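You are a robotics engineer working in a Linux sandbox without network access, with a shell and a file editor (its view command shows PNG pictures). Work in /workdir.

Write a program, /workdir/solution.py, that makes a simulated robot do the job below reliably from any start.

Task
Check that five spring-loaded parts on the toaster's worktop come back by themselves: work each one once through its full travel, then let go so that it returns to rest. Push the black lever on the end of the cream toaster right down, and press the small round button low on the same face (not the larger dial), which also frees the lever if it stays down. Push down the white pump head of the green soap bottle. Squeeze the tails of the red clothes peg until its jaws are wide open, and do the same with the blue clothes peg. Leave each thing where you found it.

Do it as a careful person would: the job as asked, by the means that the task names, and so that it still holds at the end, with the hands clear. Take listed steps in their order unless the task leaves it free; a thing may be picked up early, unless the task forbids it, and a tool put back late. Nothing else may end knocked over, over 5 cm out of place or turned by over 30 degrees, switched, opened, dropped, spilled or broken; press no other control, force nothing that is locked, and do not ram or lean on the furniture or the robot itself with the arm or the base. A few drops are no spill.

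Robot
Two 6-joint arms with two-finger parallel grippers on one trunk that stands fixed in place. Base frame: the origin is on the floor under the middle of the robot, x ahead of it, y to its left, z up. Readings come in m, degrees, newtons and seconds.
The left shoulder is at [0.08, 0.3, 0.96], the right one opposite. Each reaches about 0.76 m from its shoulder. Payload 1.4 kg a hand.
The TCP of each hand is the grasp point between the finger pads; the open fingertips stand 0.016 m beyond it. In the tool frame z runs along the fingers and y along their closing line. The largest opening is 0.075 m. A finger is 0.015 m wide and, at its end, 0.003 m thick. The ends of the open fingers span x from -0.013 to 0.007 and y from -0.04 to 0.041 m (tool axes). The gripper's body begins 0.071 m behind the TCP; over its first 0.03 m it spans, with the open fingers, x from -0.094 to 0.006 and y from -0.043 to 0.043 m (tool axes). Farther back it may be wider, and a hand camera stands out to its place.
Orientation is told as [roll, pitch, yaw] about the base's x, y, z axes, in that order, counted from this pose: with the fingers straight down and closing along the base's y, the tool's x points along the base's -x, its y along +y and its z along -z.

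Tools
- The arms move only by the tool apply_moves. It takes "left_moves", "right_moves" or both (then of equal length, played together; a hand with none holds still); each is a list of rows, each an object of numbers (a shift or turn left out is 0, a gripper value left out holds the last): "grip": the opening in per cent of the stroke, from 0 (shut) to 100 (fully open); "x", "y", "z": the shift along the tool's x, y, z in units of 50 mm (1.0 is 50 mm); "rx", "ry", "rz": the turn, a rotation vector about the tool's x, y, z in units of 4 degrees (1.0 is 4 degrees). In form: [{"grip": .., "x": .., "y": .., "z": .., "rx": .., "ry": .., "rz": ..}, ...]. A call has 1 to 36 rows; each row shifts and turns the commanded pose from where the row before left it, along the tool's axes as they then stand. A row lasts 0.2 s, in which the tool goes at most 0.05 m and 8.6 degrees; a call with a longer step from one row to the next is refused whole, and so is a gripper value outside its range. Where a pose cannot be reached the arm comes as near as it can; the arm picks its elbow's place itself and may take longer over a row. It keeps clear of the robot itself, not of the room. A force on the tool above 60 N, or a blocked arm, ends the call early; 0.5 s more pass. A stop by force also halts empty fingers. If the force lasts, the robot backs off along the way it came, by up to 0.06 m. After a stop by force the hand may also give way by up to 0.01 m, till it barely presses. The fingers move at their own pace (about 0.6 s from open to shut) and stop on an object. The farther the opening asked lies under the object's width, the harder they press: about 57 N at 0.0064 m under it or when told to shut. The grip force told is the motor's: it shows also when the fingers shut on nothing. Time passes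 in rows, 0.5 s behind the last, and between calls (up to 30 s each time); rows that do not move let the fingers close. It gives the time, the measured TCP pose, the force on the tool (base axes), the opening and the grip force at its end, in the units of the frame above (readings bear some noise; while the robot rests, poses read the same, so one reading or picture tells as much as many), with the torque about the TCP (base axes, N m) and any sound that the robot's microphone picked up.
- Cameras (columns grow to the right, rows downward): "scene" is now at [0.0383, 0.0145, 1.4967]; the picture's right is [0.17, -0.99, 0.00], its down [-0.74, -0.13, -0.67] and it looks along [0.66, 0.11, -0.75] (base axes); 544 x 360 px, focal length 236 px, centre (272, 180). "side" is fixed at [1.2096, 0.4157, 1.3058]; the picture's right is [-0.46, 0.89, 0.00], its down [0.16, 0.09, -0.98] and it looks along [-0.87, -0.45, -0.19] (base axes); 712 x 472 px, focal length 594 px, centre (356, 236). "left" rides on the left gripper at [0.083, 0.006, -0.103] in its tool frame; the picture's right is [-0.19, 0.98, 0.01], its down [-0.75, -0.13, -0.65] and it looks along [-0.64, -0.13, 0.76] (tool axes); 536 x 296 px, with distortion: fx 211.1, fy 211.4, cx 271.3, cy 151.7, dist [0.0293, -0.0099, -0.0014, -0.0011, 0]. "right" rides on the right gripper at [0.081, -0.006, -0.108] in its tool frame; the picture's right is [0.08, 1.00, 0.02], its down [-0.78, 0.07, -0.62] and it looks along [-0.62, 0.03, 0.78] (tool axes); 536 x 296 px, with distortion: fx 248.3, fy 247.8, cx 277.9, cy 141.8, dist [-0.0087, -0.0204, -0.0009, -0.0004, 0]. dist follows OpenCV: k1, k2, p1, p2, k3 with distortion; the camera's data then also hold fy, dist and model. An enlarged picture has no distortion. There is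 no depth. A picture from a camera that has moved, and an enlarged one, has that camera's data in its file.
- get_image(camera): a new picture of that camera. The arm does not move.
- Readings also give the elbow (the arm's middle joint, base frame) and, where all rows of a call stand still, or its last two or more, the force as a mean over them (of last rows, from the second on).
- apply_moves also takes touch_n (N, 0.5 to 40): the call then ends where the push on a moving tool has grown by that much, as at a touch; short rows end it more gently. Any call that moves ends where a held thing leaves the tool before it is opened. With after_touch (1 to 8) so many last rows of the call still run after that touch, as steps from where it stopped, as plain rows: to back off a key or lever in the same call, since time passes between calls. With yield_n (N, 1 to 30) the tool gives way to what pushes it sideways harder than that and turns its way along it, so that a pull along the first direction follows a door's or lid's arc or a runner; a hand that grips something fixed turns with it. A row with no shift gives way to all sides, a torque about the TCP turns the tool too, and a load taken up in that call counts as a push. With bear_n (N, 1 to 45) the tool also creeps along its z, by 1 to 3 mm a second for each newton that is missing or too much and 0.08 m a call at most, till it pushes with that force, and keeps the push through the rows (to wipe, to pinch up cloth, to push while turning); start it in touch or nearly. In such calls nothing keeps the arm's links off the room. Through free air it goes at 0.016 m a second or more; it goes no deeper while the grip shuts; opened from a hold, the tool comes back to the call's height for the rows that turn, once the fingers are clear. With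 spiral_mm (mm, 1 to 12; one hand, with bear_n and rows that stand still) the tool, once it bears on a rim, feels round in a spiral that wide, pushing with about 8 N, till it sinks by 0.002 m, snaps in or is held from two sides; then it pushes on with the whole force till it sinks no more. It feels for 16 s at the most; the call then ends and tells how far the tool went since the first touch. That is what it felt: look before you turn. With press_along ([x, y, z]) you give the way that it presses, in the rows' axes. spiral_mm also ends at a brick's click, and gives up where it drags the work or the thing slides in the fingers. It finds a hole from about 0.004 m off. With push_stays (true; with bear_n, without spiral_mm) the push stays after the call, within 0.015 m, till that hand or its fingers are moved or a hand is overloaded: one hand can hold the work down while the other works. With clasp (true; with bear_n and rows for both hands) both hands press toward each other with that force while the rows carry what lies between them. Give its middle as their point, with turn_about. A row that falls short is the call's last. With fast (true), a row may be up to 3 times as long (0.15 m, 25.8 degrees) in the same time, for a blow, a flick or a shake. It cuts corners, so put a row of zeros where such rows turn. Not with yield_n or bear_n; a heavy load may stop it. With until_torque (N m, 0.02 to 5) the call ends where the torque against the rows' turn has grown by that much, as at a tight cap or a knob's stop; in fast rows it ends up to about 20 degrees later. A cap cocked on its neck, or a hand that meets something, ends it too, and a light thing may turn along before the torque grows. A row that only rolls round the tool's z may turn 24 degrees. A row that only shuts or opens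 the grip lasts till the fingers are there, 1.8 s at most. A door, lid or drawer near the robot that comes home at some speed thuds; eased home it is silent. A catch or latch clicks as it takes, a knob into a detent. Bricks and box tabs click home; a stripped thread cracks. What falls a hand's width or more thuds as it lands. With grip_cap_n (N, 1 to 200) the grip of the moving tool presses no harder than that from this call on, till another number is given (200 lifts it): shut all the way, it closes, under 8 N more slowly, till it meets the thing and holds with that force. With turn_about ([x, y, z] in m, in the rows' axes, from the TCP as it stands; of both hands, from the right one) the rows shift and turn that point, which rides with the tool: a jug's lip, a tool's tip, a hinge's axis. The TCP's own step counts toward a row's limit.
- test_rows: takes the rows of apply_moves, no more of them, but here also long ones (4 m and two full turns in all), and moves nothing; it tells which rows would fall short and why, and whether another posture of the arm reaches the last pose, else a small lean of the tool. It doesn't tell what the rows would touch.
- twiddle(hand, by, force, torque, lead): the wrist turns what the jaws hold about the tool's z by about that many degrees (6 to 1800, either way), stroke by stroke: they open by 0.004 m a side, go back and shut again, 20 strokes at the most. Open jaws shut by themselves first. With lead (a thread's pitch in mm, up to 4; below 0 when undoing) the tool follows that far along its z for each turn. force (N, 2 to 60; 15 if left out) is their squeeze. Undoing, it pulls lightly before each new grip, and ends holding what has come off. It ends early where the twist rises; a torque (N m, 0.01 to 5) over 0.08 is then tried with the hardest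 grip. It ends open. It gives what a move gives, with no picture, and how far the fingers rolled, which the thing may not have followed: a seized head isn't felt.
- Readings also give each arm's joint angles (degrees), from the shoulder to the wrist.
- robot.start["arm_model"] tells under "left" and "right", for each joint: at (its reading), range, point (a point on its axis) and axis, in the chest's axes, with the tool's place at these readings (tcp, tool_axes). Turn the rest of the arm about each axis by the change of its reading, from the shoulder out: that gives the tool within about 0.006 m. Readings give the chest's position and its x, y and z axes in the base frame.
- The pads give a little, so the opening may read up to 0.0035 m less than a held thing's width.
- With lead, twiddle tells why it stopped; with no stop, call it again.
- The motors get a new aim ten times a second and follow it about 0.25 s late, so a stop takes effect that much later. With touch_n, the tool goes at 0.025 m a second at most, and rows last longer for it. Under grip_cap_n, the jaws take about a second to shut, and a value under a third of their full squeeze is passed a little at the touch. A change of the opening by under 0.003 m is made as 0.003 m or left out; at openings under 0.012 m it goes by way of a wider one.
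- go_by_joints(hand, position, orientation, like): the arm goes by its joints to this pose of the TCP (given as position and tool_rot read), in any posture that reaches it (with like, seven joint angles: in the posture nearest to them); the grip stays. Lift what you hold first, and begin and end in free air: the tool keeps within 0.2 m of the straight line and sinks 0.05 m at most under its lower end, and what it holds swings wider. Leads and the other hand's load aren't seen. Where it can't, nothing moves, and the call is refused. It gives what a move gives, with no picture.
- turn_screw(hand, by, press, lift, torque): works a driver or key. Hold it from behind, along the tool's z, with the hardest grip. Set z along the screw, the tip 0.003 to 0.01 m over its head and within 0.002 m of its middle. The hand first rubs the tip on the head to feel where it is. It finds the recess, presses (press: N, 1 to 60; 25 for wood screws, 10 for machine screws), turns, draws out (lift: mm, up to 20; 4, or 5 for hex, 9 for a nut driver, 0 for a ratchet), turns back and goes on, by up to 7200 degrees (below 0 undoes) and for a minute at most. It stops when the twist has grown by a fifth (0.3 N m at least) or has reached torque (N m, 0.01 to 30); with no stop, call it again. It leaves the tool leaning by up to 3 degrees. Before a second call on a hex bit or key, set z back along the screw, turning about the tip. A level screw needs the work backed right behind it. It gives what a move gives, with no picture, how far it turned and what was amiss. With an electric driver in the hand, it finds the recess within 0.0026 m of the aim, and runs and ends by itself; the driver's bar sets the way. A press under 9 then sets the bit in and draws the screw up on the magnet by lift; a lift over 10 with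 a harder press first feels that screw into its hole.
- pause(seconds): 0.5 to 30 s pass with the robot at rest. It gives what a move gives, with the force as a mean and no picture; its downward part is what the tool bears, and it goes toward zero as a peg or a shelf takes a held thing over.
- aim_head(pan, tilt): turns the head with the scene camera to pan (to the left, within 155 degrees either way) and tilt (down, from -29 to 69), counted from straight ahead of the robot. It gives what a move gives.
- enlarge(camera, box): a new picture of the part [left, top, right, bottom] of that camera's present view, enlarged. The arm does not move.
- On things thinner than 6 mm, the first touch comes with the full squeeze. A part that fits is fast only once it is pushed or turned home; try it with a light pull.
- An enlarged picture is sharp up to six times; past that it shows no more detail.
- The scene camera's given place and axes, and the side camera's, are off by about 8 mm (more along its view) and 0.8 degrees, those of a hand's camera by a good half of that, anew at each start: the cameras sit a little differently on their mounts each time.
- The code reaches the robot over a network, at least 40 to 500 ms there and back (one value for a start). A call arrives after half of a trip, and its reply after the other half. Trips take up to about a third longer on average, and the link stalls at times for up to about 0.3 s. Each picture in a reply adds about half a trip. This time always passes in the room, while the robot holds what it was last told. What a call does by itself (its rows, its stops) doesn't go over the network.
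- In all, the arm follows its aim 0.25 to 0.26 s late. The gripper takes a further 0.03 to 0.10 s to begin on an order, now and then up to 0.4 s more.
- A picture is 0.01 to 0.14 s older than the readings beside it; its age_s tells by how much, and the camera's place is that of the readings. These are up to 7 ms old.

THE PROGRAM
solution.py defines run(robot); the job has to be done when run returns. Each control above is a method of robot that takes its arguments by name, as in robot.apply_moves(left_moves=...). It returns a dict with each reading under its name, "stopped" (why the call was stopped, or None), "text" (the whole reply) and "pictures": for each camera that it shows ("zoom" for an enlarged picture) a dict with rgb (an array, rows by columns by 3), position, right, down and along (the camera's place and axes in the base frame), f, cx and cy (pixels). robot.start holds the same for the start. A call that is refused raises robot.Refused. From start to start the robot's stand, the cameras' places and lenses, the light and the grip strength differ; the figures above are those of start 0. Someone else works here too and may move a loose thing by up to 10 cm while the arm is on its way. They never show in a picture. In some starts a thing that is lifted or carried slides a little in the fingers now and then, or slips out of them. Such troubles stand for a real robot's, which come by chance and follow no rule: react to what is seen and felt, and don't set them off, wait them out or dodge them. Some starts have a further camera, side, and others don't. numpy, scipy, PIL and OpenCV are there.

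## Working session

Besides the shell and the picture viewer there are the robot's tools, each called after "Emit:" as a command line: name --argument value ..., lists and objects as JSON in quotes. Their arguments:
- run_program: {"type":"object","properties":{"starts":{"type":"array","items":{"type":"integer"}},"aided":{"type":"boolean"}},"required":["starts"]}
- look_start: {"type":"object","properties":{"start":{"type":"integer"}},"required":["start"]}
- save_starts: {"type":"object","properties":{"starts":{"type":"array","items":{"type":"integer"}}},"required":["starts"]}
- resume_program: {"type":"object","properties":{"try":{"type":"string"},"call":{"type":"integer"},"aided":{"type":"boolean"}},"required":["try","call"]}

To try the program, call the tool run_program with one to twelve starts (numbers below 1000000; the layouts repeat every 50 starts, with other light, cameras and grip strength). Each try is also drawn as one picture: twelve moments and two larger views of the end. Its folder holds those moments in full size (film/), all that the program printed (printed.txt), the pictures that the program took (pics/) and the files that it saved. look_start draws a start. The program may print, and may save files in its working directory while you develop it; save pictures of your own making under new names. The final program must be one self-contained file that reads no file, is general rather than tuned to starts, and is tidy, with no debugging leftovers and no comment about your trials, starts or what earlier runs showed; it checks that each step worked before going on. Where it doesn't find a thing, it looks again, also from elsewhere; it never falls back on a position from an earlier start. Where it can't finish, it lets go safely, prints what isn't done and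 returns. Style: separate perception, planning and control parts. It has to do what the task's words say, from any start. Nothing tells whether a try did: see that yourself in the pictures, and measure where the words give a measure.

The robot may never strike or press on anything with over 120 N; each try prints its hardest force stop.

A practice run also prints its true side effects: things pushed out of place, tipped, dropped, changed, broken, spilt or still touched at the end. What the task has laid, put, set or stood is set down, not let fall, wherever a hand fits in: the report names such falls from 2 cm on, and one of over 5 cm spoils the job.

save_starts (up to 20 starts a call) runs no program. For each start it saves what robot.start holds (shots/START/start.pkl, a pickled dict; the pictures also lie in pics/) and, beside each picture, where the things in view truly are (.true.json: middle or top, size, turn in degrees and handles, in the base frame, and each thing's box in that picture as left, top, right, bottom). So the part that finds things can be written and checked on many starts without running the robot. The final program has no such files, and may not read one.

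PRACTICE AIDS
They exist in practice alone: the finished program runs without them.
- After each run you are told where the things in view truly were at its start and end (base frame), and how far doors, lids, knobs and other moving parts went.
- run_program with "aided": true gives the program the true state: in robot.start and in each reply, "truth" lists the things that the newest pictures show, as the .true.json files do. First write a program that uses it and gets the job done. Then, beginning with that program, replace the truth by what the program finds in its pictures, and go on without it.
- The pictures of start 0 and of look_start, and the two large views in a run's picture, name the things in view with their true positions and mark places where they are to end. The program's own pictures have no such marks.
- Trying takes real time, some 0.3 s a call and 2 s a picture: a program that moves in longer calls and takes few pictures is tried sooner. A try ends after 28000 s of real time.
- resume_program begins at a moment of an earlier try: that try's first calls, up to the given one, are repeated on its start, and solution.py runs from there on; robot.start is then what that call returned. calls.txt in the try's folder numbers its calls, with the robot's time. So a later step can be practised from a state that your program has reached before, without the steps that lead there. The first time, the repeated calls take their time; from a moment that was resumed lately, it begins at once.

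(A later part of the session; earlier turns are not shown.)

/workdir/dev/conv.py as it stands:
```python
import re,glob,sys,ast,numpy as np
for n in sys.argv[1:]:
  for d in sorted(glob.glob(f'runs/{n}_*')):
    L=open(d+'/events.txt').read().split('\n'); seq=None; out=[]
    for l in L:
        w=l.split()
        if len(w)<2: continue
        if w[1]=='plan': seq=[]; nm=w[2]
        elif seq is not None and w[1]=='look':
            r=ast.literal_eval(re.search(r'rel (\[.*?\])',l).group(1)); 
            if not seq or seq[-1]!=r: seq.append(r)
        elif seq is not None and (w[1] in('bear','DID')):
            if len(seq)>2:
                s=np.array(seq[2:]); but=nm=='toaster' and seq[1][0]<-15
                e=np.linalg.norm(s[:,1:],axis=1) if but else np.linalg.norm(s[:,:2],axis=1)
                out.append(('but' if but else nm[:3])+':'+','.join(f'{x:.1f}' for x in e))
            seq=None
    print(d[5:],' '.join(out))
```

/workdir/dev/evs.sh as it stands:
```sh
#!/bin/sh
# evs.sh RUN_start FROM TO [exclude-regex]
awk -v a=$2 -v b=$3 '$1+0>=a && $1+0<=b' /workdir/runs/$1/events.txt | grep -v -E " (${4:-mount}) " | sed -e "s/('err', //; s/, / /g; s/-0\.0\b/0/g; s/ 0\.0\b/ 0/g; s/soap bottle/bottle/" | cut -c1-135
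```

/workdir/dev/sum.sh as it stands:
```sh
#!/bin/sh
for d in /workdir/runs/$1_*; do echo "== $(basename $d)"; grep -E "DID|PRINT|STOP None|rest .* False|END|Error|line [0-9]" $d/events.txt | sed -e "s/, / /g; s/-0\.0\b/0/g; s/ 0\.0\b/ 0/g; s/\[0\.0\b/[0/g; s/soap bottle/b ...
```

Emit:
run_program --starts '[3,8,9,10,11,12,14,15]' --aided true

```text
start 3: the program ran to its end; ended at 429 s after 293 calls; force stops 0; side effects: spilled 3 ml or g; toaster was pushed out of place; picture: runs/035_start3/film.png
truly, at the start (base frame, m): toaster lever middle [0.611, -0.262, 1.041], slid to -0.0 (shut 0.0, open 0.076); washing-up liquid pump head middle [0.533, 0.039, 1.079], slid to -0.0 (shut 0.0, open 0.016); seventh clothes peg jaw middle [0.447, 0.02, 0.92], turned to -0.0 degrees (shut 0.0, open 16.0); ninth clothes peg jaw middle [0.431, -0.15, 0.92], turned to -0.0 degrees (shut 0.0, open 16.0); toaster browning dial middle [0.517, -0.198, 0.953], turned to 100.0 degrees (shut 0.0, open 250.0); clothes peg middle [0.436, -0.143, 0.92], turned 60.0 degrees; clothes peg middle [0.455, 0.017, 0.92], turned -11.0 degrees; toaster middle [0.631, -0.286, 1.01], turned -140.0 degrees; washing-up liquid pump middle [0.549, 0.048, 0.982], turned -61.0 degrees; saucepan middle [0.758, 0.255, 0.964], turned -158.0 degrees; hood isolator switch middle [0.64, -0.512, 1.211], turned to 0.0 degrees (shut 0.0, open 50.0); fridge isolator switch middle [0.671, -0.486, 1.211], turned to 0.0 degrees (shut 0.0, open 50.0)
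truly, at the end (base frame, m): toaster lever middle [0.647, -0.313, 1.041], slid to -0.0 (shut 0.0, open 0.076); toaster cancel button middle [0.602, -0.212, 0.953], slid to -0.0 (shut 0.0, open 0.002); washing-up liquid pump head middle [0.534, 0.04, 1.079], slid to -0.0 (shut 0.0, open 0.016); seventh clothes peg jaw middle [0.442, 0.021, 0.92], turned to -0.0 degrees (shut 0.0, open 16.0); ninth clothes peg jaw middle [0.428, -0.152, 0.92], turned to -0.0 degrees (shut 0.0, open 16.0); toaster browning dial middle [0.553, -0.248, 0.953], turned to 100.0 degrees (shut 0.0, open 250.0); clothes peg middle [0.433, -0.145, 0.92], turned 60.0 degrees; toaster middle [0.667, -0.336, 1.01], turned -140.0 degrees; hood isolator switch middle [0.64, -0.512, 1.211], turned to 0.0 degrees (shut 0.0, open 50.0); washing-up liquid pump middle [0.55, 0.048, 0.982], turned -62.0 degrees; clothes peg middle [0.45, 0.019, 0.92], turned -11.0 degrees; fridge isolator switch middle [0.671, -0.486, 1.211], turned to 0.0 degrees (shut 0.0, open 50.0); oven isolator switch middle [0.701, -0.46, 1.211], turned to 0.0 degrees (shut 0.0, open 50.0); dishwasher isolator switch middle [0.732, -0.434, 1.211], turned to 0.0 degrees (shut 0.0, open 50.0)
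truly, parts that move: toaster lever slides from 0 (shut) to 76 (open) mm: -0 at the start, -0 to 76 on the way, -0 at the end; washing-up liquid pump head slides from 0 (shut) to 16 (open) mm: -0 at the start, -0 to 16 on the way, -0 at the end; seventh clothes peg jaw turns from 0 (shut) to 16 (open) degrees: -0 at the start, -0 to 16 on the way, -0 at the end; ninth clothes peg jaw turns from 0 (shut) to 16 (open) degrees: -0 at the start, -0 to 16 on the way, -0 at the end; toaster browning dial turns from 0 (shut) to 250 (open) degrees: 100 at the start, 100 to 100 on the way, 100 at the end; hood isolator switch turns from 0 (shut) to 50 (open) degrees: 0 at the start, 0 to 0 on the way, 0 at the end; fridge isolator switch turns from 0 (shut) to 50 (open) degrees: 0 at the start, 0 to 0 on the way, 0 at the end; oven isolator switch turns from 0 (shut) to 50 (open) degrees: 0 at the start, 0 to 0 on the way, 0 at the end

start 8: the program ran to its end; ended at 292 s after 189 calls; force stops 0; side effects: spilled 3 ml or g; picture: runs/035_start8/film.png
truly, at the start (base frame, m): toaster lever middle [0.688, -0.265, 1.03], slid to -0.0 (shut 0.0, open 0.076); washing-up liquid pump head middle [0.63, 0.065, 1.068], slid to -0.0 (shut 0.0, open 0.016); seventh clothes peg jaw middle [0.569, -0.004, 0.909], turned to -0.0 degrees (shut 0.0, open 16.0); ninth clothes peg jaw middle [0.478, -0.149, 0.909], turned to -0.0 degrees (shut 0.0, open 16.0); clothes peg middle [0.485, -0.146, 0.909], turned 33.0 degrees; toaster browning dial middle [0.595, -0.2, 0.942], turned to 100.0 degrees (shut 0.0, open 250.0); washing-up liquid pump middle [0.635, 0.082, 0.971], turned -17.0 degrees; toaster middle [0.708, -0.289, 0.999], turned -140.0 degrees
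truly, at the end (base frame, m): toaster lever middle [0.688, -0.265, 1.03], slid to -0.0 (shut 0.0, open 0.076); toaster cancel button middle [0.644, -0.164, 0.942], slid to -0.0 (shut 0.0, open 0.002); washing-up liquid pump head middle [0.629, 0.066, 1.068], slid to -0.0 (shut 0.0, open 0.016); seventh clothes peg jaw middle [0.566, 0.004, 0.909], turned to -0.0 degrees (shut 0.0, open 16.0); ninth clothes peg jaw middle [0.477, -0.151, 0.909], turned to -0.0 degrees (shut 0.0, open 16.0); clothes peg middle [0.484, -0.147, 0.909], turned 34.0 degrees; toaster browning dial middle [0.595, -0.2, 0.942], turned to 100.0 degrees (shut 0.0, open 250.0); toaster middle [0.708, -0.289, 0.999], turned -140.0 degrees; washing-up liquid pump middle [0.634, 0.083, 0.971], turned -16.0 degrees; hood isolator switch middle [0.714, -0.515, 1.2], turned to 0.0 degrees (shut 0.0, open 50.0); clothes peg middle [0.573, 0.001, 0.909], turned -12.0 degrees; fridge isolator switch middle [0.745, -0.49, 1.2], turned to 0.0 degrees (shut 0.0, open 50.0)
truly, parts that move: toaster lever slides from 0 (shut) to 76 (open) mm: -0 at the start, -0 to 76 on the way, -0 at the end; washing-up liquid pump head slides from 0 (shut) to 16 (open) mm: -0 at the start, -0 to 16 on the way, -0 at the end; seventh clothes peg jaw turns from 0 (shut) to 16 (open) degrees: -0 at the start, -0 to 16 on the way, -0 at the end; ninth clothes peg jaw turns from 0 (shut) to 16 (open) degrees: -0 at the start, -0 to 16 on the way, -0 at the end; toaster browning dial turns from 0 (shut) to 250 (open) degrees: 100 at the start, 100 to 100 on the way, 100 at the end; hood isolator switch turns from 0 (shut) to 50 (open) degrees: 0 at the start, 0 to 0 on the way, 0 at the end; fridge isolator switch turns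 from 0 (shut) to 50 (open) degrees: 0 at the start, 0 to 0 on the way, 0 at the end; toaster cancel button slides from 0 (shut) to 2 (open) mm: -0 at the start, -0 to 2 on the way, -0 at the end

start 9: the program ran to its end; ended at 381 s after 239 calls; force stops 0; side effects: spilled 3 ml or g; picture: runs/035_start9/film.png
truly, at the start (base frame, m): toaster lever middle [0.68, -0.156, 1.035], slid to -0.0 (shut 0.0, open 0.076); washing-up liquid pump head middle [0.568, 0.156, 1.073], slid to -0.0 (shut 0.0, open 0.016); seventh clothes peg jaw middle [0.482, 0.106, 0.914], turned to -0.0 degrees (shut 0.0, open 16.0); ninth clothes peg jaw middle [0.424, -0.092, 0.914], turned to -0.0 degrees (shut 0.0, open 16.0); clothes peg middle [0.492, 0.106, 0.914], turned 9.0 degrees; clothes peg middle [0.426, -0.083, 0.914], turned 87.0 degrees; washing-up liquid pump middle [0.567, 0.174, 0.976], turned 3.0 degrees; toaster browning dial middle [0.577, -0.109, 0.947], turned to 100.0 degrees (shut 0.0, open 250.0); toaster middle [0.704, -0.176, 1.004], turned -130.0 degrees; saucepan middle [0.762, 0.372, 0.957], turned -124.0 degrees; baking cupboard right door middle [0.428, 0.084, 0.508], turned to 0.0 degrees (shut 0.0, open 100.0)
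truly, at the end (base frame, m): toaster lever middle [0.68, -0.156, 1.035], slid to -0.0 (shut 0.0, open 0.076); toaster cancel button middle [0.618, -0.065, 0.947], slid to -0.0 (shut 0.0, open 0.002); washing-up liquid pump head middle [0.568, 0.157, 1.073], slid to -0.0 (shut 0.0, open 0.016); seventh clothes peg jaw middle [0.481, 0.106, 0.914], turned to -0.0 degrees (shut 0.0, open 16.0); ninth clothes peg jaw middle [0.424, -0.096, 0.914], turned to -0.0 degrees (shut 0.0, open 16.0); washing-up liquid pump middle [0.567, 0.175, 0.976], turned 4.0 degrees; clothes peg middle [0.425, -0.086, 0.914], turned 87.0 degrees; clothes peg middle [0.491, 0.106, 0.914], turned 9.0 degrees; toaster browning dial middle [0.577, -0.109, 0.947], turned to 100.0 degrees (shut 0.0, open 250.0); toaster middle [0.704, -0.176, 1.004], turned -130.0 degrees
truly, parts that move: toaster lever slides from 0 (shut) to 76 (open) mm: -0 at the start, -0 to 76 on the way, -0 at the end; washing-up liquid pump head slides from 0 (shut) to 16 (open) mm: -0 at the start, -0 to 16 on the way, -0 at the end; seventh clothes peg jaw turns from 0 (shut) to 16 (open) degrees: -0 at the start, -0 to 16 on the way, -0 at the end; ninth clothes peg jaw turns from 0 (shut) to 16 (open) degrees: -0 at the start, -0 to 16 on the way, -0 at the end; toaster browning dial turns from 0 (shut) to 250 (open) degrees: 100 at the start, 100 to 100 on the way, 100 at the end; baking cupboard right door turns from 0 (shut) to 100 (open) degrees: 0 at the start, 0 to 0 on the way, 0 at the end; toaster cancel button slides from 0 (shut) to 2 (open) mm: -0 at the start, -0 to 2 on the way, -0 at the end; kettle switch turns from 0 (shut) to 14 (open) degrees: 0 at the start, 0 to 0 on the way, 0 at the end

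start 10: the program ran to its end; ended at 271 s after 196 calls; force stops 0; side effects: none; picture: runs/035_start10/film.png
truly, at the start (base frame, m): toaster lever middle [0.646, -0.095, 1.043], slid to -0.0 (shut 0.0, open 0.076); washing-up liquid pump head middle [0.533, 0.195, 1.08], slid to -0.0 (shut 0.0, open 0.016); seventh clothes peg jaw middle [0.553, 0.135, 0.922], turned to -0.0 degrees (shut 0.0, open 16.0); ninth clothes peg jaw middle [0.405, 0.072, 0.922], turned to -0.0 degrees (shut 0.0, open 16.0); clothes peg middle [0.408, 0.081, 0.922], turned 78.0 degrees; washing-up liquid pump middle [0.546, 0.207, 0.984], turned -50.0 degrees; clothes peg middle [0.553, 0.144, 0.922], turned 100.0 degrees; toaster browning dial middle [0.542, -0.051, 0.954], turned to 100.0 degrees (shut 0.0, open 250.0); toaster middle [0.671, -0.114, 1.011], turned -128.0 degrees; baking cupboard right door middle [0.386, 0.136, 0.515], turned to 0.0 degrees (shut 0.0, open 100.0); saucepan middle [0.721, 0.363, 0.965], turned -83.0 degrees
truly, at the end (base frame, m): toaster lever middle [0.646, -0.095, 1.043], slid to -0.0 (shut 0.0, open 0.076); toaster cancel button middle [0.582, -0.006, 0.954], slid to -0.0 (shut 0.0, open 0.002); washing-up liquid pump head middle [0.533, 0.195, 1.08], slid to -0.0 (shut 0.0, open 0.016); seventh clothes peg jaw middle [0.558, 0.129, 0.922], turned to -0.0 degrees (shut 0.0, open 16.0); ninth clothes peg jaw middle [0.405, 0.069, 0.922], turned to -0.0 degrees (shut 0.0, open 16.0); washing-up liquid pump middle [0.547, 0.207, 0.984], turned -50.0 degrees; clothes peg middle [0.408, 0.078, 0.922], turned 80.0 degrees; clothes peg middle [0.557, 0.138, 0.922], turned 104.0 degrees; toaster browning dial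 middle [0.542, -0.051, 0.954], turned to 100.0 degrees (shut 0.0, open 250.0); saucepan lid middle [0.71, 0.445, 1.032], turned -83.0 degrees; saucepan middle [0.721, 0.363, 0.965], turned -83.0 degrees; hood isolator switch middle [0.725, -0.335, 1.212], turned to 0.0 degrees (shut 0.0, open 50.0); toaster middle [0.671, -0.114, 1.011], turned -128.0 degrees; fridge isolator switch middle [0.749, -0.303, 1.212], turned to 0.0 degrees (shut 0.0, open 50.0)
truly, parts that move: toaster lever slides from 0 (shut) to 76 (open) mm: -0 at the start, -0 to 76 on the way, -0 at the end; washing-up liquid pump head slides from 0 (shut) to 16 (open) mm: -0 at the start, -0 to 16 on the way, -0 at the end; seventh clothes peg jaw turns from 0 (shut) to 16 (open) degrees: -0 at the start, -0 to 16 on the way, -0 at the end; ninth clothes peg jaw turns from 0 (shut) to 16 (open) degrees: -0 at the start, -0 to 16 on the way, -0 at the end; toaster browning dial turns from 0 (shut) to 250 (open) degrees: 100 at the start, 100 to 100 on the way, 100 at the end; baking cupboard right door turns from 0 (shut) to 100 (open) degrees: 0 at the start, 0 to 0 on the way, 0 at the end; hood isolator switch turns from 0 (shut) to 50 (open) degrees: 0 at the start, 0 to 0 on the way, 0 at the end; fridge isolator switch turns from 0 (shut) to 50 (open) degrees: 0 at the start, 0 to 0 on the way, 0 at the end

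start 11: the program ran to its end; ended at 249 s after 184 calls; force stops 0; side effects: spilled 3 ml or g; picture: runs/035_start11/film.png
truly, at the start (base frame, m): toaster lever middle [0.642, -0.172, 1.028], slid to -0.0 (shut 0.0, open 0.076); washing-up liquid pump head middle [0.498, 0.128, 1.066], slid to -0.0 (shut 0.0, open 0.016); seventh clothes peg jaw middle [0.468, 0.071, 0.907], turned to -0.0 degrees (shut 0.0, open 16.0); ninth clothes peg jaw middle [0.432, 0.017, 0.907], turned to -0.0 degrees (shut 0.0, open 16.0); washing-up liquid pump middle [0.502, 0.146, 0.97], turned -13.0 degrees; clothes peg middle [0.468, 0.079, 0.907], turned 98.0 degrees; toaster browning dial middle [0.539, -0.124, 0.94], turned to 100.0 degrees (shut 0.0, open 250.0); clothes peg middle [0.439, 0.022, 0.907], turned 42.0 degrees; toaster middle [0.665, -0.192, 0.997], turned -130.0 degrees; saucepan middle [0.715, 0.348, 0.951], turned -131.0 degrees; saucepan lid middle [0.77, 0.411, 1.017], turned -131.0 degrees; baking cupboard right door middle [0.391, 0.069, 0.501], turned to 0.0 degrees (shut 0.0, open 100.0)
truly, at the end (base frame, m): toaster lever middle [0.642, -0.172, 1.028], slid to -0.0 (shut 0.0, open 0.076); toaster cancel button middle [0.581, -0.081, 0.94], slid to -0.0 (shut 0.0, open 0.002); washing-up liquid pump head middle [0.497, 0.13, 1.066], slid to -0.0 (shut 0.0, open 0.016); seventh clothes peg jaw middle [0.466, 0.077, 0.907], turned to -0.0 degrees (shut 0.0, open 16.0); ninth clothes peg jaw middle [0.429, 0.015, 0.907], turned to -0.0 degrees (shut 0.0, open 16.0); washing-up liquid pump middle [0.501, 0.147, 0.97], turned -13.0 degrees; toaster browning dial middle [0.539, -0.124, 0.94], turned to 100.0 degrees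 (shut 0.0, open 250.0); clothes peg middle [0.466, 0.085, 0.907], turned 96.0 degrees; toaster middle [0.665, -0.192, 0.997], turned -130.0 degrees; clothes peg middle [0.436, 0.02, 0.907], turned 42.0 degrees; hood isolator switch middle [0.711, -0.414, 1.198], turned to 0.0 degrees (shut 0.0, open 50.0); fridge isolator switch middle [0.737, -0.384, 1.198], turned to 0.0 degrees (shut 0.0, open 50.0); oven isolator switch middle [0.762, -0.353, 1.198], turned to 0.0 degrees (shut 0.0, open 50.0); saucepan middle [0.715, 0.348, 0.951], turned -131.0 degrees; saucepan lid middle [0.77, 0.411, 1.017], turned -131.0 degrees
truly, parts that move: toaster lever slides from 0 (shut) to 76 (open) mm: -0 at the start, -0 to 76 on the way, -0 at the end; washing-up liquid pump head slides from 0 (shut) to 16 (open) mm: -0 at the start, -0 to 16 on the way, -0 at the end; seventh clothes peg jaw turns from 0 (shut) to 16 (open) degrees: -0 at the start, -0 to 16 on the way, -0 at the end; ninth clothes peg jaw turns from 0 (shut) to 16 (open) degrees: -0 at the start, -0 to 16 on the way, -0 at the end; toaster browning dial turns from 0 (shut) to 250 (open) degrees: 100 at the start, 100 to 100 on the way, 100 at the end; baking cupboard right door turns from 0 (shut) to 100 (open) degrees: 0 at the start, 0 to 0 on the way, 0 at the end; toaster cancel button slides from 0 (shut) to 2 (open) mm: -0 at the start, -0 to 2 on the way, -0 at the end; kettle switch turns from 0 (shut) to 14 (open) degrees: 0 at the start, 0 to 0 on the way, 0 at the end

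start 12: the program ran to its end; ended at 333 s after 222 calls; force stops 0; side effects: spilled 3 ml or g; picture: runs/035_start12/film.png
truly, at the start (base frame, m): toaster lever middle [0.658, -0.139, 1.045], slid to -0.0 (shut 0.0, open 0.076); washing-up liquid pump head middle [0.578, 0.164, 1.083], slid to -0.0 (shut 0.0, open 0.016); seventh clothes peg jaw middle [0.476, 0.11, 0.924], turned to -0.0 degrees (shut 0.0, open 16.0); ninth clothes peg jaw middle [0.426, -0.059, 0.924], turned to -0.0 degrees (shut 0.0, open 16.0); clothes peg middle [0.484, 0.112, 0.924], turned 18.0 degrees; washing-up liquid pump middle [0.592, 0.174, 0.986], turned -55.0 degrees; clothes peg middle [0.424, -0.051, 0.924], turned 106.0 degrees; toaster browning dial middle [0.556, -0.09, 0.957], turned to 100.0 degrees (shut 0.0, open 250.0); toaster middle [0.682, -0.16, 1.014], turned -131.0 degrees; saucepan middle [0.756, 0.319, 0.968], turned -106.0 degrees; saucepan lid middle [0.779, 0.399, 1.034], turned -106.0 degrees; baking cupboard right door middle [0.411, 0.106, 0.518], turned to 0.0 degrees (shut 0.0, open 100.0)
truly, at the end (base frame, m): toaster lever middle [0.669, -0.147, 1.045], slid to -0.0 (shut 0.0, open 0.076); toaster cancel button middle [0.612, -0.052, 0.957], slid to -0.0 (shut 0.0, open 0.002); washing-up liquid pump head middle [0.58, 0.164, 1.083], slid to -0.0 (shut 0.0, open 0.016); seventh clothes peg jaw middle [0.477, 0.111, 0.924], turned to -0.0 degrees (shut 0.0, open 16.0); ninth clothes peg jaw middle [0.425, -0.056, 0.924], turned to -0.0 degrees (shut 0.0, open 16.0); clothes peg middle [0.486, 0.113, 0.924], turned 17.0 degrees; washing-up liquid pump middle [0.594, 0.174, 0.986], turned -55.0 degrees; clothes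 peg middle [0.423, -0.047, 0.924], turned 107.0 degrees; toaster browning dial middle [0.568, -0.093, 0.957], turned to 100.0 degrees (shut 0.0, open 250.0); toaster middle [0.691, -0.168, 1.014], turned -133.0 degrees; saucepan lid middle [0.779, 0.399, 1.034], turned -106.0 degrees; saucepan middle [0.756, 0.319, 0.968], turned -106.0 degrees
truly, parts that move: toaster lever slides from 0 (shut) to 76 (open) mm: -0 at the start, -0 to 76 on the way, -0 at the end; washing-up liquid pump head slides from 0 (shut) to 16 (open) mm: -0 at the start, -0 to 16 on the way, -0 at the end; seventh clothes peg jaw turns from 0 (shut) to 16 (open) degrees: -0 at the start, -0 to 16 on the way, -0 at the end; ninth clothes peg jaw turns from 0 (shut) to 16 (open) degrees: -0 at the start, -0 to 16 on the way, -0 at the end; toaster browning dial turns from 0 (shut) to 250 (open) degrees: 100 at the start, 100 to 100 on the way, 100 at the end; baking cupboard right door turns from 0 (shut) to 100 (open) degrees: 0 at the start, 0 to 0 on the way, 0 at the end; fridge isolator switch turns from 0 (shut) to 50 (open) degrees: 0 at the start, 0 to 0 on the way, 0 at the end; toaster cancel button slides from 0 (shut) to 2 (open) mm: -0 at the start, -0 to 2 on the way, -0 at the end

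start 14: the program ran to its end; ended at 367 s after 203 calls; force stops 0; side effects: spilled 3 ml or g; picture: runs/035_start14/film.png
truly, at the start (base frame, m): toaster lever middle [0.691, -0.19, 1.027], slid to -0.0 (shut 0.0, open 0.076); washing-up liquid pump head middle [0.594, 0.083, 1.064], slid to -0.0 (shut 0.0, open 0.016); seventh clothes peg jaw middle [0.51, 0.085, 0.905], turned to -0.0 degrees (shut 0.0, open 16.0); ninth clothes peg jaw middle [0.42, -0.063, 0.905], turned to -0.0 degrees (shut 0.0, open 16.0); clothes peg middle [0.518, 0.088, 0.905], turned 33.0 degrees; clothes peg middle [0.422, -0.055, 0.905], turned 83.0 degrees; toaster browning dial middle [0.587, -0.146, 0.938], turned to 100.0 degrees (shut 0.0, open 250.0); washing-up liquid pump middle [0.612, 0.086, 0.968], turned -81.0 degrees; toaster middle [0.715, -0.21, 0.995], turned -129.0 degrees; saucepan middle [0.755, 0.268, 0.949], turned -141.0 degrees; saucepan lid middle [0.819, 0.321, 1.016], turned -141.0 degrees
truly, at the end (base frame, m): toaster lever middle [0.691, -0.19, 1.027], slid to -0.0 (shut 0.0, open 0.076); toaster cancel button middle [0.627, -0.101, 0.938], slid to -0.0 (shut 0.0, open 0.002); washing-up liquid pump head middle [0.594, 0.084, 1.064], slid to -0.0 (shut 0.0, open 0.016); seventh clothes peg jaw middle [0.508, 0.086, 0.905], turned to -0.0 degrees (shut 0.0, open 16.0); ninth clothes peg jaw middle [0.421, -0.062, 0.905], turned to -0.0 degrees (shut 0.0, open 16.0); toaster browning dial middle [0.587, -0.146, 0.938], turned to 100.0 degrees (shut 0.0, open 250.0); clothes peg middle [0.423, -0.054, 0.905], turned 82.0 degrees; clothes peg middle [0.515, 0.09, 0.905], turned 34.0 degrees; washing-up liquid pump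 middle [0.612, 0.086, 0.968], turned -82.0 degrees; toaster middle [0.715, -0.21, 0.995], turned -129.0 degrees; hood isolator switch middle [0.768, -0.43, 1.196], turned to 0.0 degrees (shut 0.0, open 50.0)
truly, parts that move: toaster lever slides from 0 (shut) to 76 (open) mm: -0 at the start, -0 to 76 on the way, -0 at the end; washing-up liquid pump head slides from 0 (shut) to 16 (open) mm: -0 at the start, -0 to 16 on the way, -0 at the end; seventh clothes peg jaw turns from 0 (shut) to 16 (open) degrees: -0 at the start, -0 to 16 on the way, -0 at the end; ninth clothes peg jaw turns from 0 (shut) to 16 (open) degrees: -0 at the start, -0 to 16 on the way, -0 at the end; toaster browning dial turns from 0 (shut) to 250 (open) degrees: 100 at the start, 100 to 100 on the way, 100 at the end; hood isolator switch turns from 0 (shut) to 50 (open) degrees: 0 at the start, 0 to 0 on the way, 0 at the end; toaster cancel button slides from 0 (shut) to 2 (open) mm: -0 at the start, -0 to 2 on the way, -0 at the end; dishwasher isolator switch turns from 0 (shut) to 50 (open) degrees: 0 at the start, 0 to 0 on the way, 0 at the end

start 15: the program ran to its end; ended at 338 s after 210 calls; force stops 0; side effects: spilled 4 ml or g; picture: runs/035_start15/film.png
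truly, at the start (base frame, m): toaster lever middle [0.686, -0.226, 1.027], slid to -0.0 (shut 0.0, open 0.076); toaster cancel button middle [0.632, -0.13, 0.938], slid to -0.0 (shut 0.0, open 0.002); washing-up liquid pump head middle [0.605, 0.136, 1.064], slid to -0.0 (shut 0.0, open 0.016); seventh clothes peg jaw middle [0.516, 0.008, 0.906], turned to -0.0 degrees (shut 0.0, open 16.0); ninth clothes peg jaw middle [0.444, -0.104, 0.906], turned to -0.0 degrees (shut 0.0, open 16.0); clothes peg middle [0.452, -0.098, 0.906], turned 42.0 degrees; toaster browning dial middle [0.587, -0.17, 0.938], turned to 100.0 degrees (shut 0.0, open 250.0); washing-up liquid pump middle [0.604, 0.154, 0.968], turned 6.0 degrees; clothes peg middle [0.526, 0.01, 0.906], turned 19.0 degrees; toaster middle [0.708, -0.247, 0.995], turned -135.0 degrees; saucepan middle [0.828, 0.222, 0.949], turned -89.0 degrees; saucepan lid middle [0.827, 0.305, 1.016], turned -89.0 degrees
truly, at the end (base frame, m): toaster lever middle [0.686, -0.226, 1.027], slid to -0.0 (shut 0.0, open 0.076); toaster cancel button middle [0.632, -0.13, 0.938], slid to -0.0 (shut 0.0, open 0.002); washing-up liquid pump head middle [0.606, 0.137, 1.064], slid to -0.0 (shut 0.0, open 0.016); seventh clothes peg jaw middle [0.516, 0.008, 0.906], turned to -0.0 degrees (shut 0.0, open 16.0); ninth clothes peg jaw middle [0.442, -0.103, 0.906], turned to -0.0 degrees (shut 0.0, open 16.0); clothes peg middle [0.45, -0.098, 0.906], turned 42.0 degrees; toaster browning dial middle [0.587, -0.17, 0.938], turned to 100.0 degrees (shut 0.0, open 250.0); washing-up liquid pump middle [0.604, 0.155, 0.968], turned 6.0 degrees; toaster middle [0.708, -0.247, 0.995], turned -135.0 degrees; clothes peg middle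 [0.525, 0.01, 0.906], turned 18.0 degrees
truly, parts that move: toaster lever slides from 0 (shut) to 76 (open) mm: -0 at the start, -0 to 76 on the way, -0 at the end; toaster cancel button slides from 0 (shut) to 2 (open) mm: -0 at the start, -0 to 2 on the way, -0 at the end; washing-up liquid pump head slides from 0 (shut) to 16 (open) mm: -0 at the start, -0 to 16 on the way, -0 at the end; seventh clothes peg jaw turns from 0 (shut) to 16 (open) degrees: -0 at the start, -0 to 16 on the way, -0 at the end; ninth clothes peg jaw turns from 0 (shut) to 16 (open) degrees: -0 at the start, -0 to 16 on the way, -0 at the end; toaster browning dial turns from 0 (shut) to 250 (open) degrees: 100 at the start, 100 to 100 on the way, 100 at the end; kettle lid turns from 0 (shut) to 82 (open) degrees: -0 at the start, -0 to -0 on the way, -0 at the end; kettle switch turns from 0 (shut) to 14 (open) degrees: 0 at the start, 0 to 0 on the way, 0 at the end
```

```bash
cd /workdir && sh dev/sum.sh 035; python3 dev/conv.py 035
```

```text
== 035_start10
 37 push_down toaster None [(r 12.0 0 [-0.5 -0.9 -76.0])] [0.076 0 0 0 0]
 66 press_button toaster None [(r 9.0 0 [6.4 -2.3 -2.3])] [0 0.002 0 0 0]
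116 push_down bottle None [(l 42.9 0 [0.9 0.4 -16.6])] [0 0 0.016 0 0]
161 squeeze red peg None [] [0 0 0 0 0]
193 squeeze blue peg None [] [0 0 0 0 0]
196 PRINT All five parts came back.
196 END t 268.3 cpu 37 moved [(toas 0 0) (soap 1 0) (red  7 4) (blue 4 2)]
== 035_start11
 39 push_down toaster None [(r 14.0 0 [-0.3 -0.1 -75.9])] [0.076 0 0 0 0]
 67 press_button toaster None [(r 9.0 0 [6.0 -0.8 2.4])] [0 0.002 0 0 0]
109 push_down bottle None [(l 24.2 0 [1.9 0.1 -18.5])] [0 0 0.016 0 0]
150 squeeze red peg None [] [0 0 0 0 0]
181 squeeze blue peg None [] [0 0 0 0 0]
184 PRINT All five parts came back.
184 END t 246.9 cpu 34 moved [(toas 0 0) (soap 1 0) (red  5 -2) (blue 2 0)]
== 035_start12
 51 push_down toaster None [(r 29.3 0 [-0.7 -0.5 -76.5])] [0.076 0 0 0 0]
 93 press_button toaster None [(r 18.0 0 [24.2 0.5 1.0])] [0 0.002 0 0 0]
141 push_down bottle None [(l 32.2 0 [0.5 -1.3 -16.2])] [0 0 0.016 0 0]
188 squeeze red peg None [] [0 0 0 0 0]
219 squeeze blue peg None [] [0 0 0 0 0]
222 PRINT All five parts came back.
222 END t 329.8 cpu 40 moved [(toas 12 -2) (soap 2 0) (red  2 -1) (blue 3 1)]
== 035_start14
 43 push_down toaster None [(r 18.0 0 [0.6 -1.7 -75.8])] [0.076 0 0 0 0]
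 71 press_button toaster None [(r 9.0 0 [6.2 -0.8 -2.0])] [0 0.002 0 0 0]
118 push_down bottle None [(l 32.2 0 [-0.8 1.2 -12.3])] [0 0 0.016 0 0]
169 squeeze red peg None [] [0 0 0 0 0]
200 squeeze blue peg None [] [0 0 0 0 0]
203 PRINT All five parts came back.
203 END t 361.7 cpu 40 moved [(toas 0 0) (soap 0 -1) (red  2 1) (blue 0 -1)]
== 035_start15
 50 push_down toaster None [(r 35.4 0 [-1.1 -0.9 -76.1])] [0.076 0 0 0 0]
 79 press_button toaster None [(r 6.0 0 [5.3 -0.3 -1.0])] [0 0.002 0 0 0]
130 push_down bottle None [(l 41.0 0 [0.6 2.0 -15.7])] [0 0 0.016 0 0]
173 squeeze red peg None [] [0 0 0 0 0]
207 squeeze blue peg None [] [0 0 0 0 0]
210 PRINT All five parts came back.
210 END t 334.6 cpu 38 moved [(toas 0 0) (soap 1 0) (red  0 -1) (blue 2 0)]
== 035_start3
 36 push_down toaster None [(r 8.0 0 [0 -1.3 -76.1])] [0.076 0 0 0 0]
 68 press_button toaster None [(r 18.0 0 [61.1 -32.3 2.3])] [0 0 0 0 0]
 68 PRINT toaster button: the fingers slipped off the button
 99 press_button toaster None [(r 10.5 0 [6.5 6.7 8.3])] [0 0.0007 0 0 0]
 99 PRINT toaster button: the fingers slipped off the button
135 press_button toaster None [(r 22.5 0 [13.2 -1.2 1.2])] [0 0.002 0 0 0]
209 push_down bottle None [(l 40.0 0 [0.7 -0.3 -18.7]) (r 6.0 0 [-1.0 -0.8 -16.3])] [0 0 0.016 0 0]
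259 squeeze red peg None [] [0 0 0 0 0]
290 squeeze blue peg None [] [0 0 0 0 0]
293 PRINT All five parts came back.
293 END t 425.8 cpu 52 moved [(toas 61 0) (soap 1 -1) (red  5 0) (blue 2 0)]
== 035_start8
 50 push_down toaster None [(r 32.2 0 [-0.6 -0.9 -76.5])] [0.076 0 0 0 0]
 79 press_button toaster None [(r 6.0 0 [4.5 -0.6 1.9])] [0 0.002 0 0 0]
114 push_down bottle None [(l 12.0 0 [-0.6 1.5 -19.2])] [0 0 0.016 0 0]
155 squeeze red peg None [] [0 0 0 0 0]
186 squeeze blue peg None [] [0 0 0 0 0]
189 PRINT All five parts came back.
189 END t 288.5 cpu 36 moved [(toas 0 0) (soap 1 1) (red  8 0) (blue 2 1)]
== 035_start9
 42 push_down toaster None [(r 16.0 0 [-0.3 -0.6 -75.9])] [0.076 0 0 0 0]
 66 press_button toaster None [(r 3.0 0 [3.1 -3.8 -6.1])] [0 0.002 0 0 0]
 66 PRINT toaster button: the fingers slipped off the button
 89 press_button toaster None [(r 6.0 0 [2.8 -0.7 0.3])] [0 0.002 0 0 0]
154 push_down bottle None [(l 42.9 0 [0.9 3.0 -19.4]) (r 6.0 0 [0.8 -0.4 -17.7])] [0 0 0.016 0 0]
205 squeeze red peg None [] [0 0 0 0 0]
236 squeeze blue peg None [] [0 0 0 0 0]
239 PRINT All five parts came back.
239 END t 378.0 cpu 48 moved [(toas 0 0) (soap 1 1) (red  2 0) (blue 4 0)]
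035_start10 toa:0.3 but:2.8,0.6 soa:0.7 red:0.6 blu:1.1
035_start11 toa:0.9 but:0.6 soa:2.0 red:2.4 blu:2.2
035_start12 toa:1.3 but:2.8,3.0,3.3,1.9 soa:1.6 red:2.8,2.9,1.6 blu:0.5
035_start14 toa:1.7 but:1.6 soa:2.2 red:5.4,4.1,4.1,3.1,2.4 blu:1.2
035_start15 toa:0.3 but:2.3 soa:0.7 red:1.3 blu:1.4
035_start3 toa:1.3 but:1.6 but:2.7,1.1 but:0.4 soa:3.1,1.7 soa:5.9,5.3,1.5 red:0.8 blu:0.5
035_start8 toa:2.1 but:0.1 soa:2.3 red:4.1,2.0 blu:1.4
035_start9 toa:0.6 but:1.5 but:1.6 soa:0.9 soa:0.9 red:1.4 blu:0.4
```

```bash
cd /workdir && sh dev/evs.sh 035_start10 84 135 "mount|head"; ls runs/035_start10/film
```

```text
 84 look bottle [0.95] [7.7 -0.5 -6.4 -0.9 0 0]) off [0.2 -0.1 0.1 -0.1 -0.6 -5.1] rel [32.9 -47.0 42.1] trav 0
 85 go left miss [-0.3 -1.8 1.5] rel [1.3 1.2 25.5]
 86 look bottle [0.77] [6.5 -1.5 -6.1 -0.7 0 0]) off [0.2 0 0.1 -0.2 -0.8 -5.3] rel [-0.1 0.9 24.8] trav 0
 87 go left miss [-0.2 0.9 -1.6] rel [-0.4 -0.9 6.4]
 88 look bottle [0.53] [5.9 -0.4 -5.7 -0.7 0 0]) off [0.3 0.1 0.1 -0.3 -0.9 -5.1] rel [0.3 0.6 5.6] trav 0
 89 bear 0 rel [0.6 -0.5 0.3] F [-0.7 0.5 1.6] [0 0 0 0 0] [0 0 0 0]
 90 bear 2.0 rel [0.6 0.5 -1.1] F [-1.7 0.9 2.4] [0 0 0 0 0] [0 0 0 0]
 91 bear 4.0 rel [0.4 0.5 -1.2] F [2.0 0 4.0] [0 0 0 0 0] [0 0 0 0]
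 92 bear 6.0 rel [0.5 0.5 -2.3] F [0.8 0.5 6.7] [0 0 0 0 0] [0 0 0 0]
 93 bear 8.0 rel [-0.1 -0.1 -2.6] F [1.6 0.5 7.9] [0 0 0 0 0] [0 0 0 0]
 94 bear 10.0 rel [0.3 0.6 -2.6] F [-2.4 -0.9 9.4] [0 0 0 0 0] [0 0 0 0]
 95 bear 12.0 rel [0.4 0.5 -4.5] F [0.8 0 10.9] [0 0 0.0015 0 0] [1 0 0 0]
 96 bear 14.0 rel [-0.6 0.1 -6.2] F [0.2 0.6 13.7] [0 0 0.0027 0 0] [1 0 0 0]
 97 bear 16.0 rel [0.3 0.5 -7.0] F [1.2 0.8 15.2] [0 0 0.0035 0 0] [1 0 0 0]
 98 bear 18.0 rel [0.1 0.7 -9.4] F [-0.1 0 16.5] [0 0 0.005 0 0] [1 0 0 0]
 99 look bottle [0.59] [5.9 -0.6 -6.5 -0.7 0 4.6]) off [0.3 -0.1 0 -0.8 -0.9 -4.9] rel [0.8 -0.2 -5.5] trav 0.0046
100 bear 20.0 rel [0.9 -0.2 -6.9] F [-2.5 0.2 18.6] [0 0 0.0062 0 0] [1 0 0 0]
101 bear 22.0 rel [1.0 -0.3 -9.1] F [-1.4 0.7 20.5] [0 0 0.0076 0 0] [1 0 0 0]
102 look bottle [0.59] [6.1 -0.7 -6.3 -0.8 0 7.3]) off [0.3 -0.2 0 -1.1 -0.8 -4.9] rel [0.8 -0.5 -8.3] trav 0.0073
103 bear 24.2 rel [0.2 -1.1 -11.6] F [-4.1 -0.6 22.3] [0 0 0.0087 0 0] [1 0 0 0]
104 look bottle [0.57] [6.5 -0.3 -6.8 -0.8 0 8.3]) off [0.3 -0.3 -0.1 -1.4 -0.8 -4.7] rel [0.9 -0.9 -9.4] trav 0.0083
105 bear 26.6 rel [0.9 -0.1 -15.1] F [1.6 -0.2 24.7] [0 0 0.0099 0 0] [1 0 0 0]
106 look bottle [0.56] [6.9 -0.8 -8.0 -0.8 0 9.3]) off [0.2 -0.5 -0.3 -1.8 -0.8 -4.5] rel [0.8 -0.9 -10.4] trav 0.0093
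107 bear 29.3 rel [1.1 -0.1 -13.3] F [-5.1 -0.8 27.7] [0 0 0.012 0 0] [1 0 0 0]
108 look bottle [0.68] [6.9 -0.9 -7.6 -0.8 0 11.5]) off [0.2 -0.6 -0.3 -2.4 -0.8 -4.7] rel [1.0 -0.1 -12.2] trav 0.0115
109 bear 32.2 rel [-0.1 -1.5 -14.1] F [2.8 0.4 31.1] [0 0 0.0143 0 0] [1 0 0 0]
110 look bottle [0.66] [6.0 0.7 -6.6 -0.7 0 14.2]) off [0.3 -0.5 -0.3 -2.9 -0.9 -4.6] rel [0.9 0.7 -14.9] trav 0.0142
111 bear 35.4 rel [0.3 0.1 -17.8] F [-1.7 -1.2 34.8] [0 0 0.016 0 0] [1 0 0 0]
112 look bottle [0.69] [5.8 1.1 -6.4 -0.7 0 15.8]) off [0.4 -0.5 -0.4 -3.4 -1.0 -4.2] rel [0.8 0.6 -16.4] trav 0.0158
113 bear 39.0 rel [1.0 0.5 -16.8] F [0.3 -1.1 38.1] [0 0 0.016 0 0] [1 0 0 0]
114 look bottle [0.61] [5.7 0.7 -6.0 -0.6 0 15.6]) off [0.4 -0.6 -0.4 -3.8 -1.1 -4.0] rel [0.9 0.2 -16.2] trav 0.0156
115 bear 42.9 rel [1.0 1.0 -16.8] F [-3.0 -1.4 40.3] [0 0 0.016 0 0] [1 0 0 0]
116 look bottle [0.63] [5.9 0.2 -5.4 -0.6 0 15.9]) off [0.3 -0.5 -0.4 -4.2 -1.2 -3.7] rel [0.9 0.4 -16.6] trav 0.0159
116 DID push_down bottle None [('l' 42.9 0 [0.9 0.4 -16.6])] [0 0 0.016 0 0]
117 bear 34.2 rel [0.4 -0.4 -14.6] F [2.1 -0.3 34.0] [0 0 0.0158 0 0] [1 0 0 0]
118 bear 26.9 rel [0.6 -0.4 -9.6] F [-0.5 -1.2 26.1] [0 0 0.0113 0 0] [1 0 0 0]
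119 bear 20.7 rel [2.2 -0.3 -1.3] F [-2.2 -0.1 22.6] [0 0 0.0086 0 0] [1 0 0 0]
120 bear 15.4 rel [1.8 -0.1 6.5] F [-0.2 0.5 16.0] [0 0 0.0042 0 0] [1 0 0 0]
121 bear 10.9 rel [1.7 -0.1 9.7] F [-0.7 -0.2 9.5] [0 0 0.0016 0 0] [1 0 0 0]
122 bear 7.0 rel [2.1 -0.3 12.5] F [0.0 -1.1 5.3] [0 0 0 0 0] [1 0 0 0]
123 bear 3.8 rel [2.3 0.6 12.8] F [-3.9 0.3 3.1] [0 0 0 0 0] [1 0 0 0]
124 bear 1.0 rel [1.0 -0.6 13.8] F [-1.7 -0.9 0.4] [0 0 0 0 0] [1 0 0 0]
125 bear 0 rel [1.1 0.2 14.3] F [0.0 0.6 -0.7] [0 0 0 0 0] [1 0 0 0]
126 go left miss [-0.5 -0.1 -0.6] rel [0.5 0 21.4]
132 rest bottle True [0.89 0.5]
00_0s.png
01_12s.png
02_30s.png
03_52s.png
04_72s.png
05_90s.png
06_109s.png
07_134s.png
08_159s.png
09_199s.png
10_234s.png
11_271s.png
```

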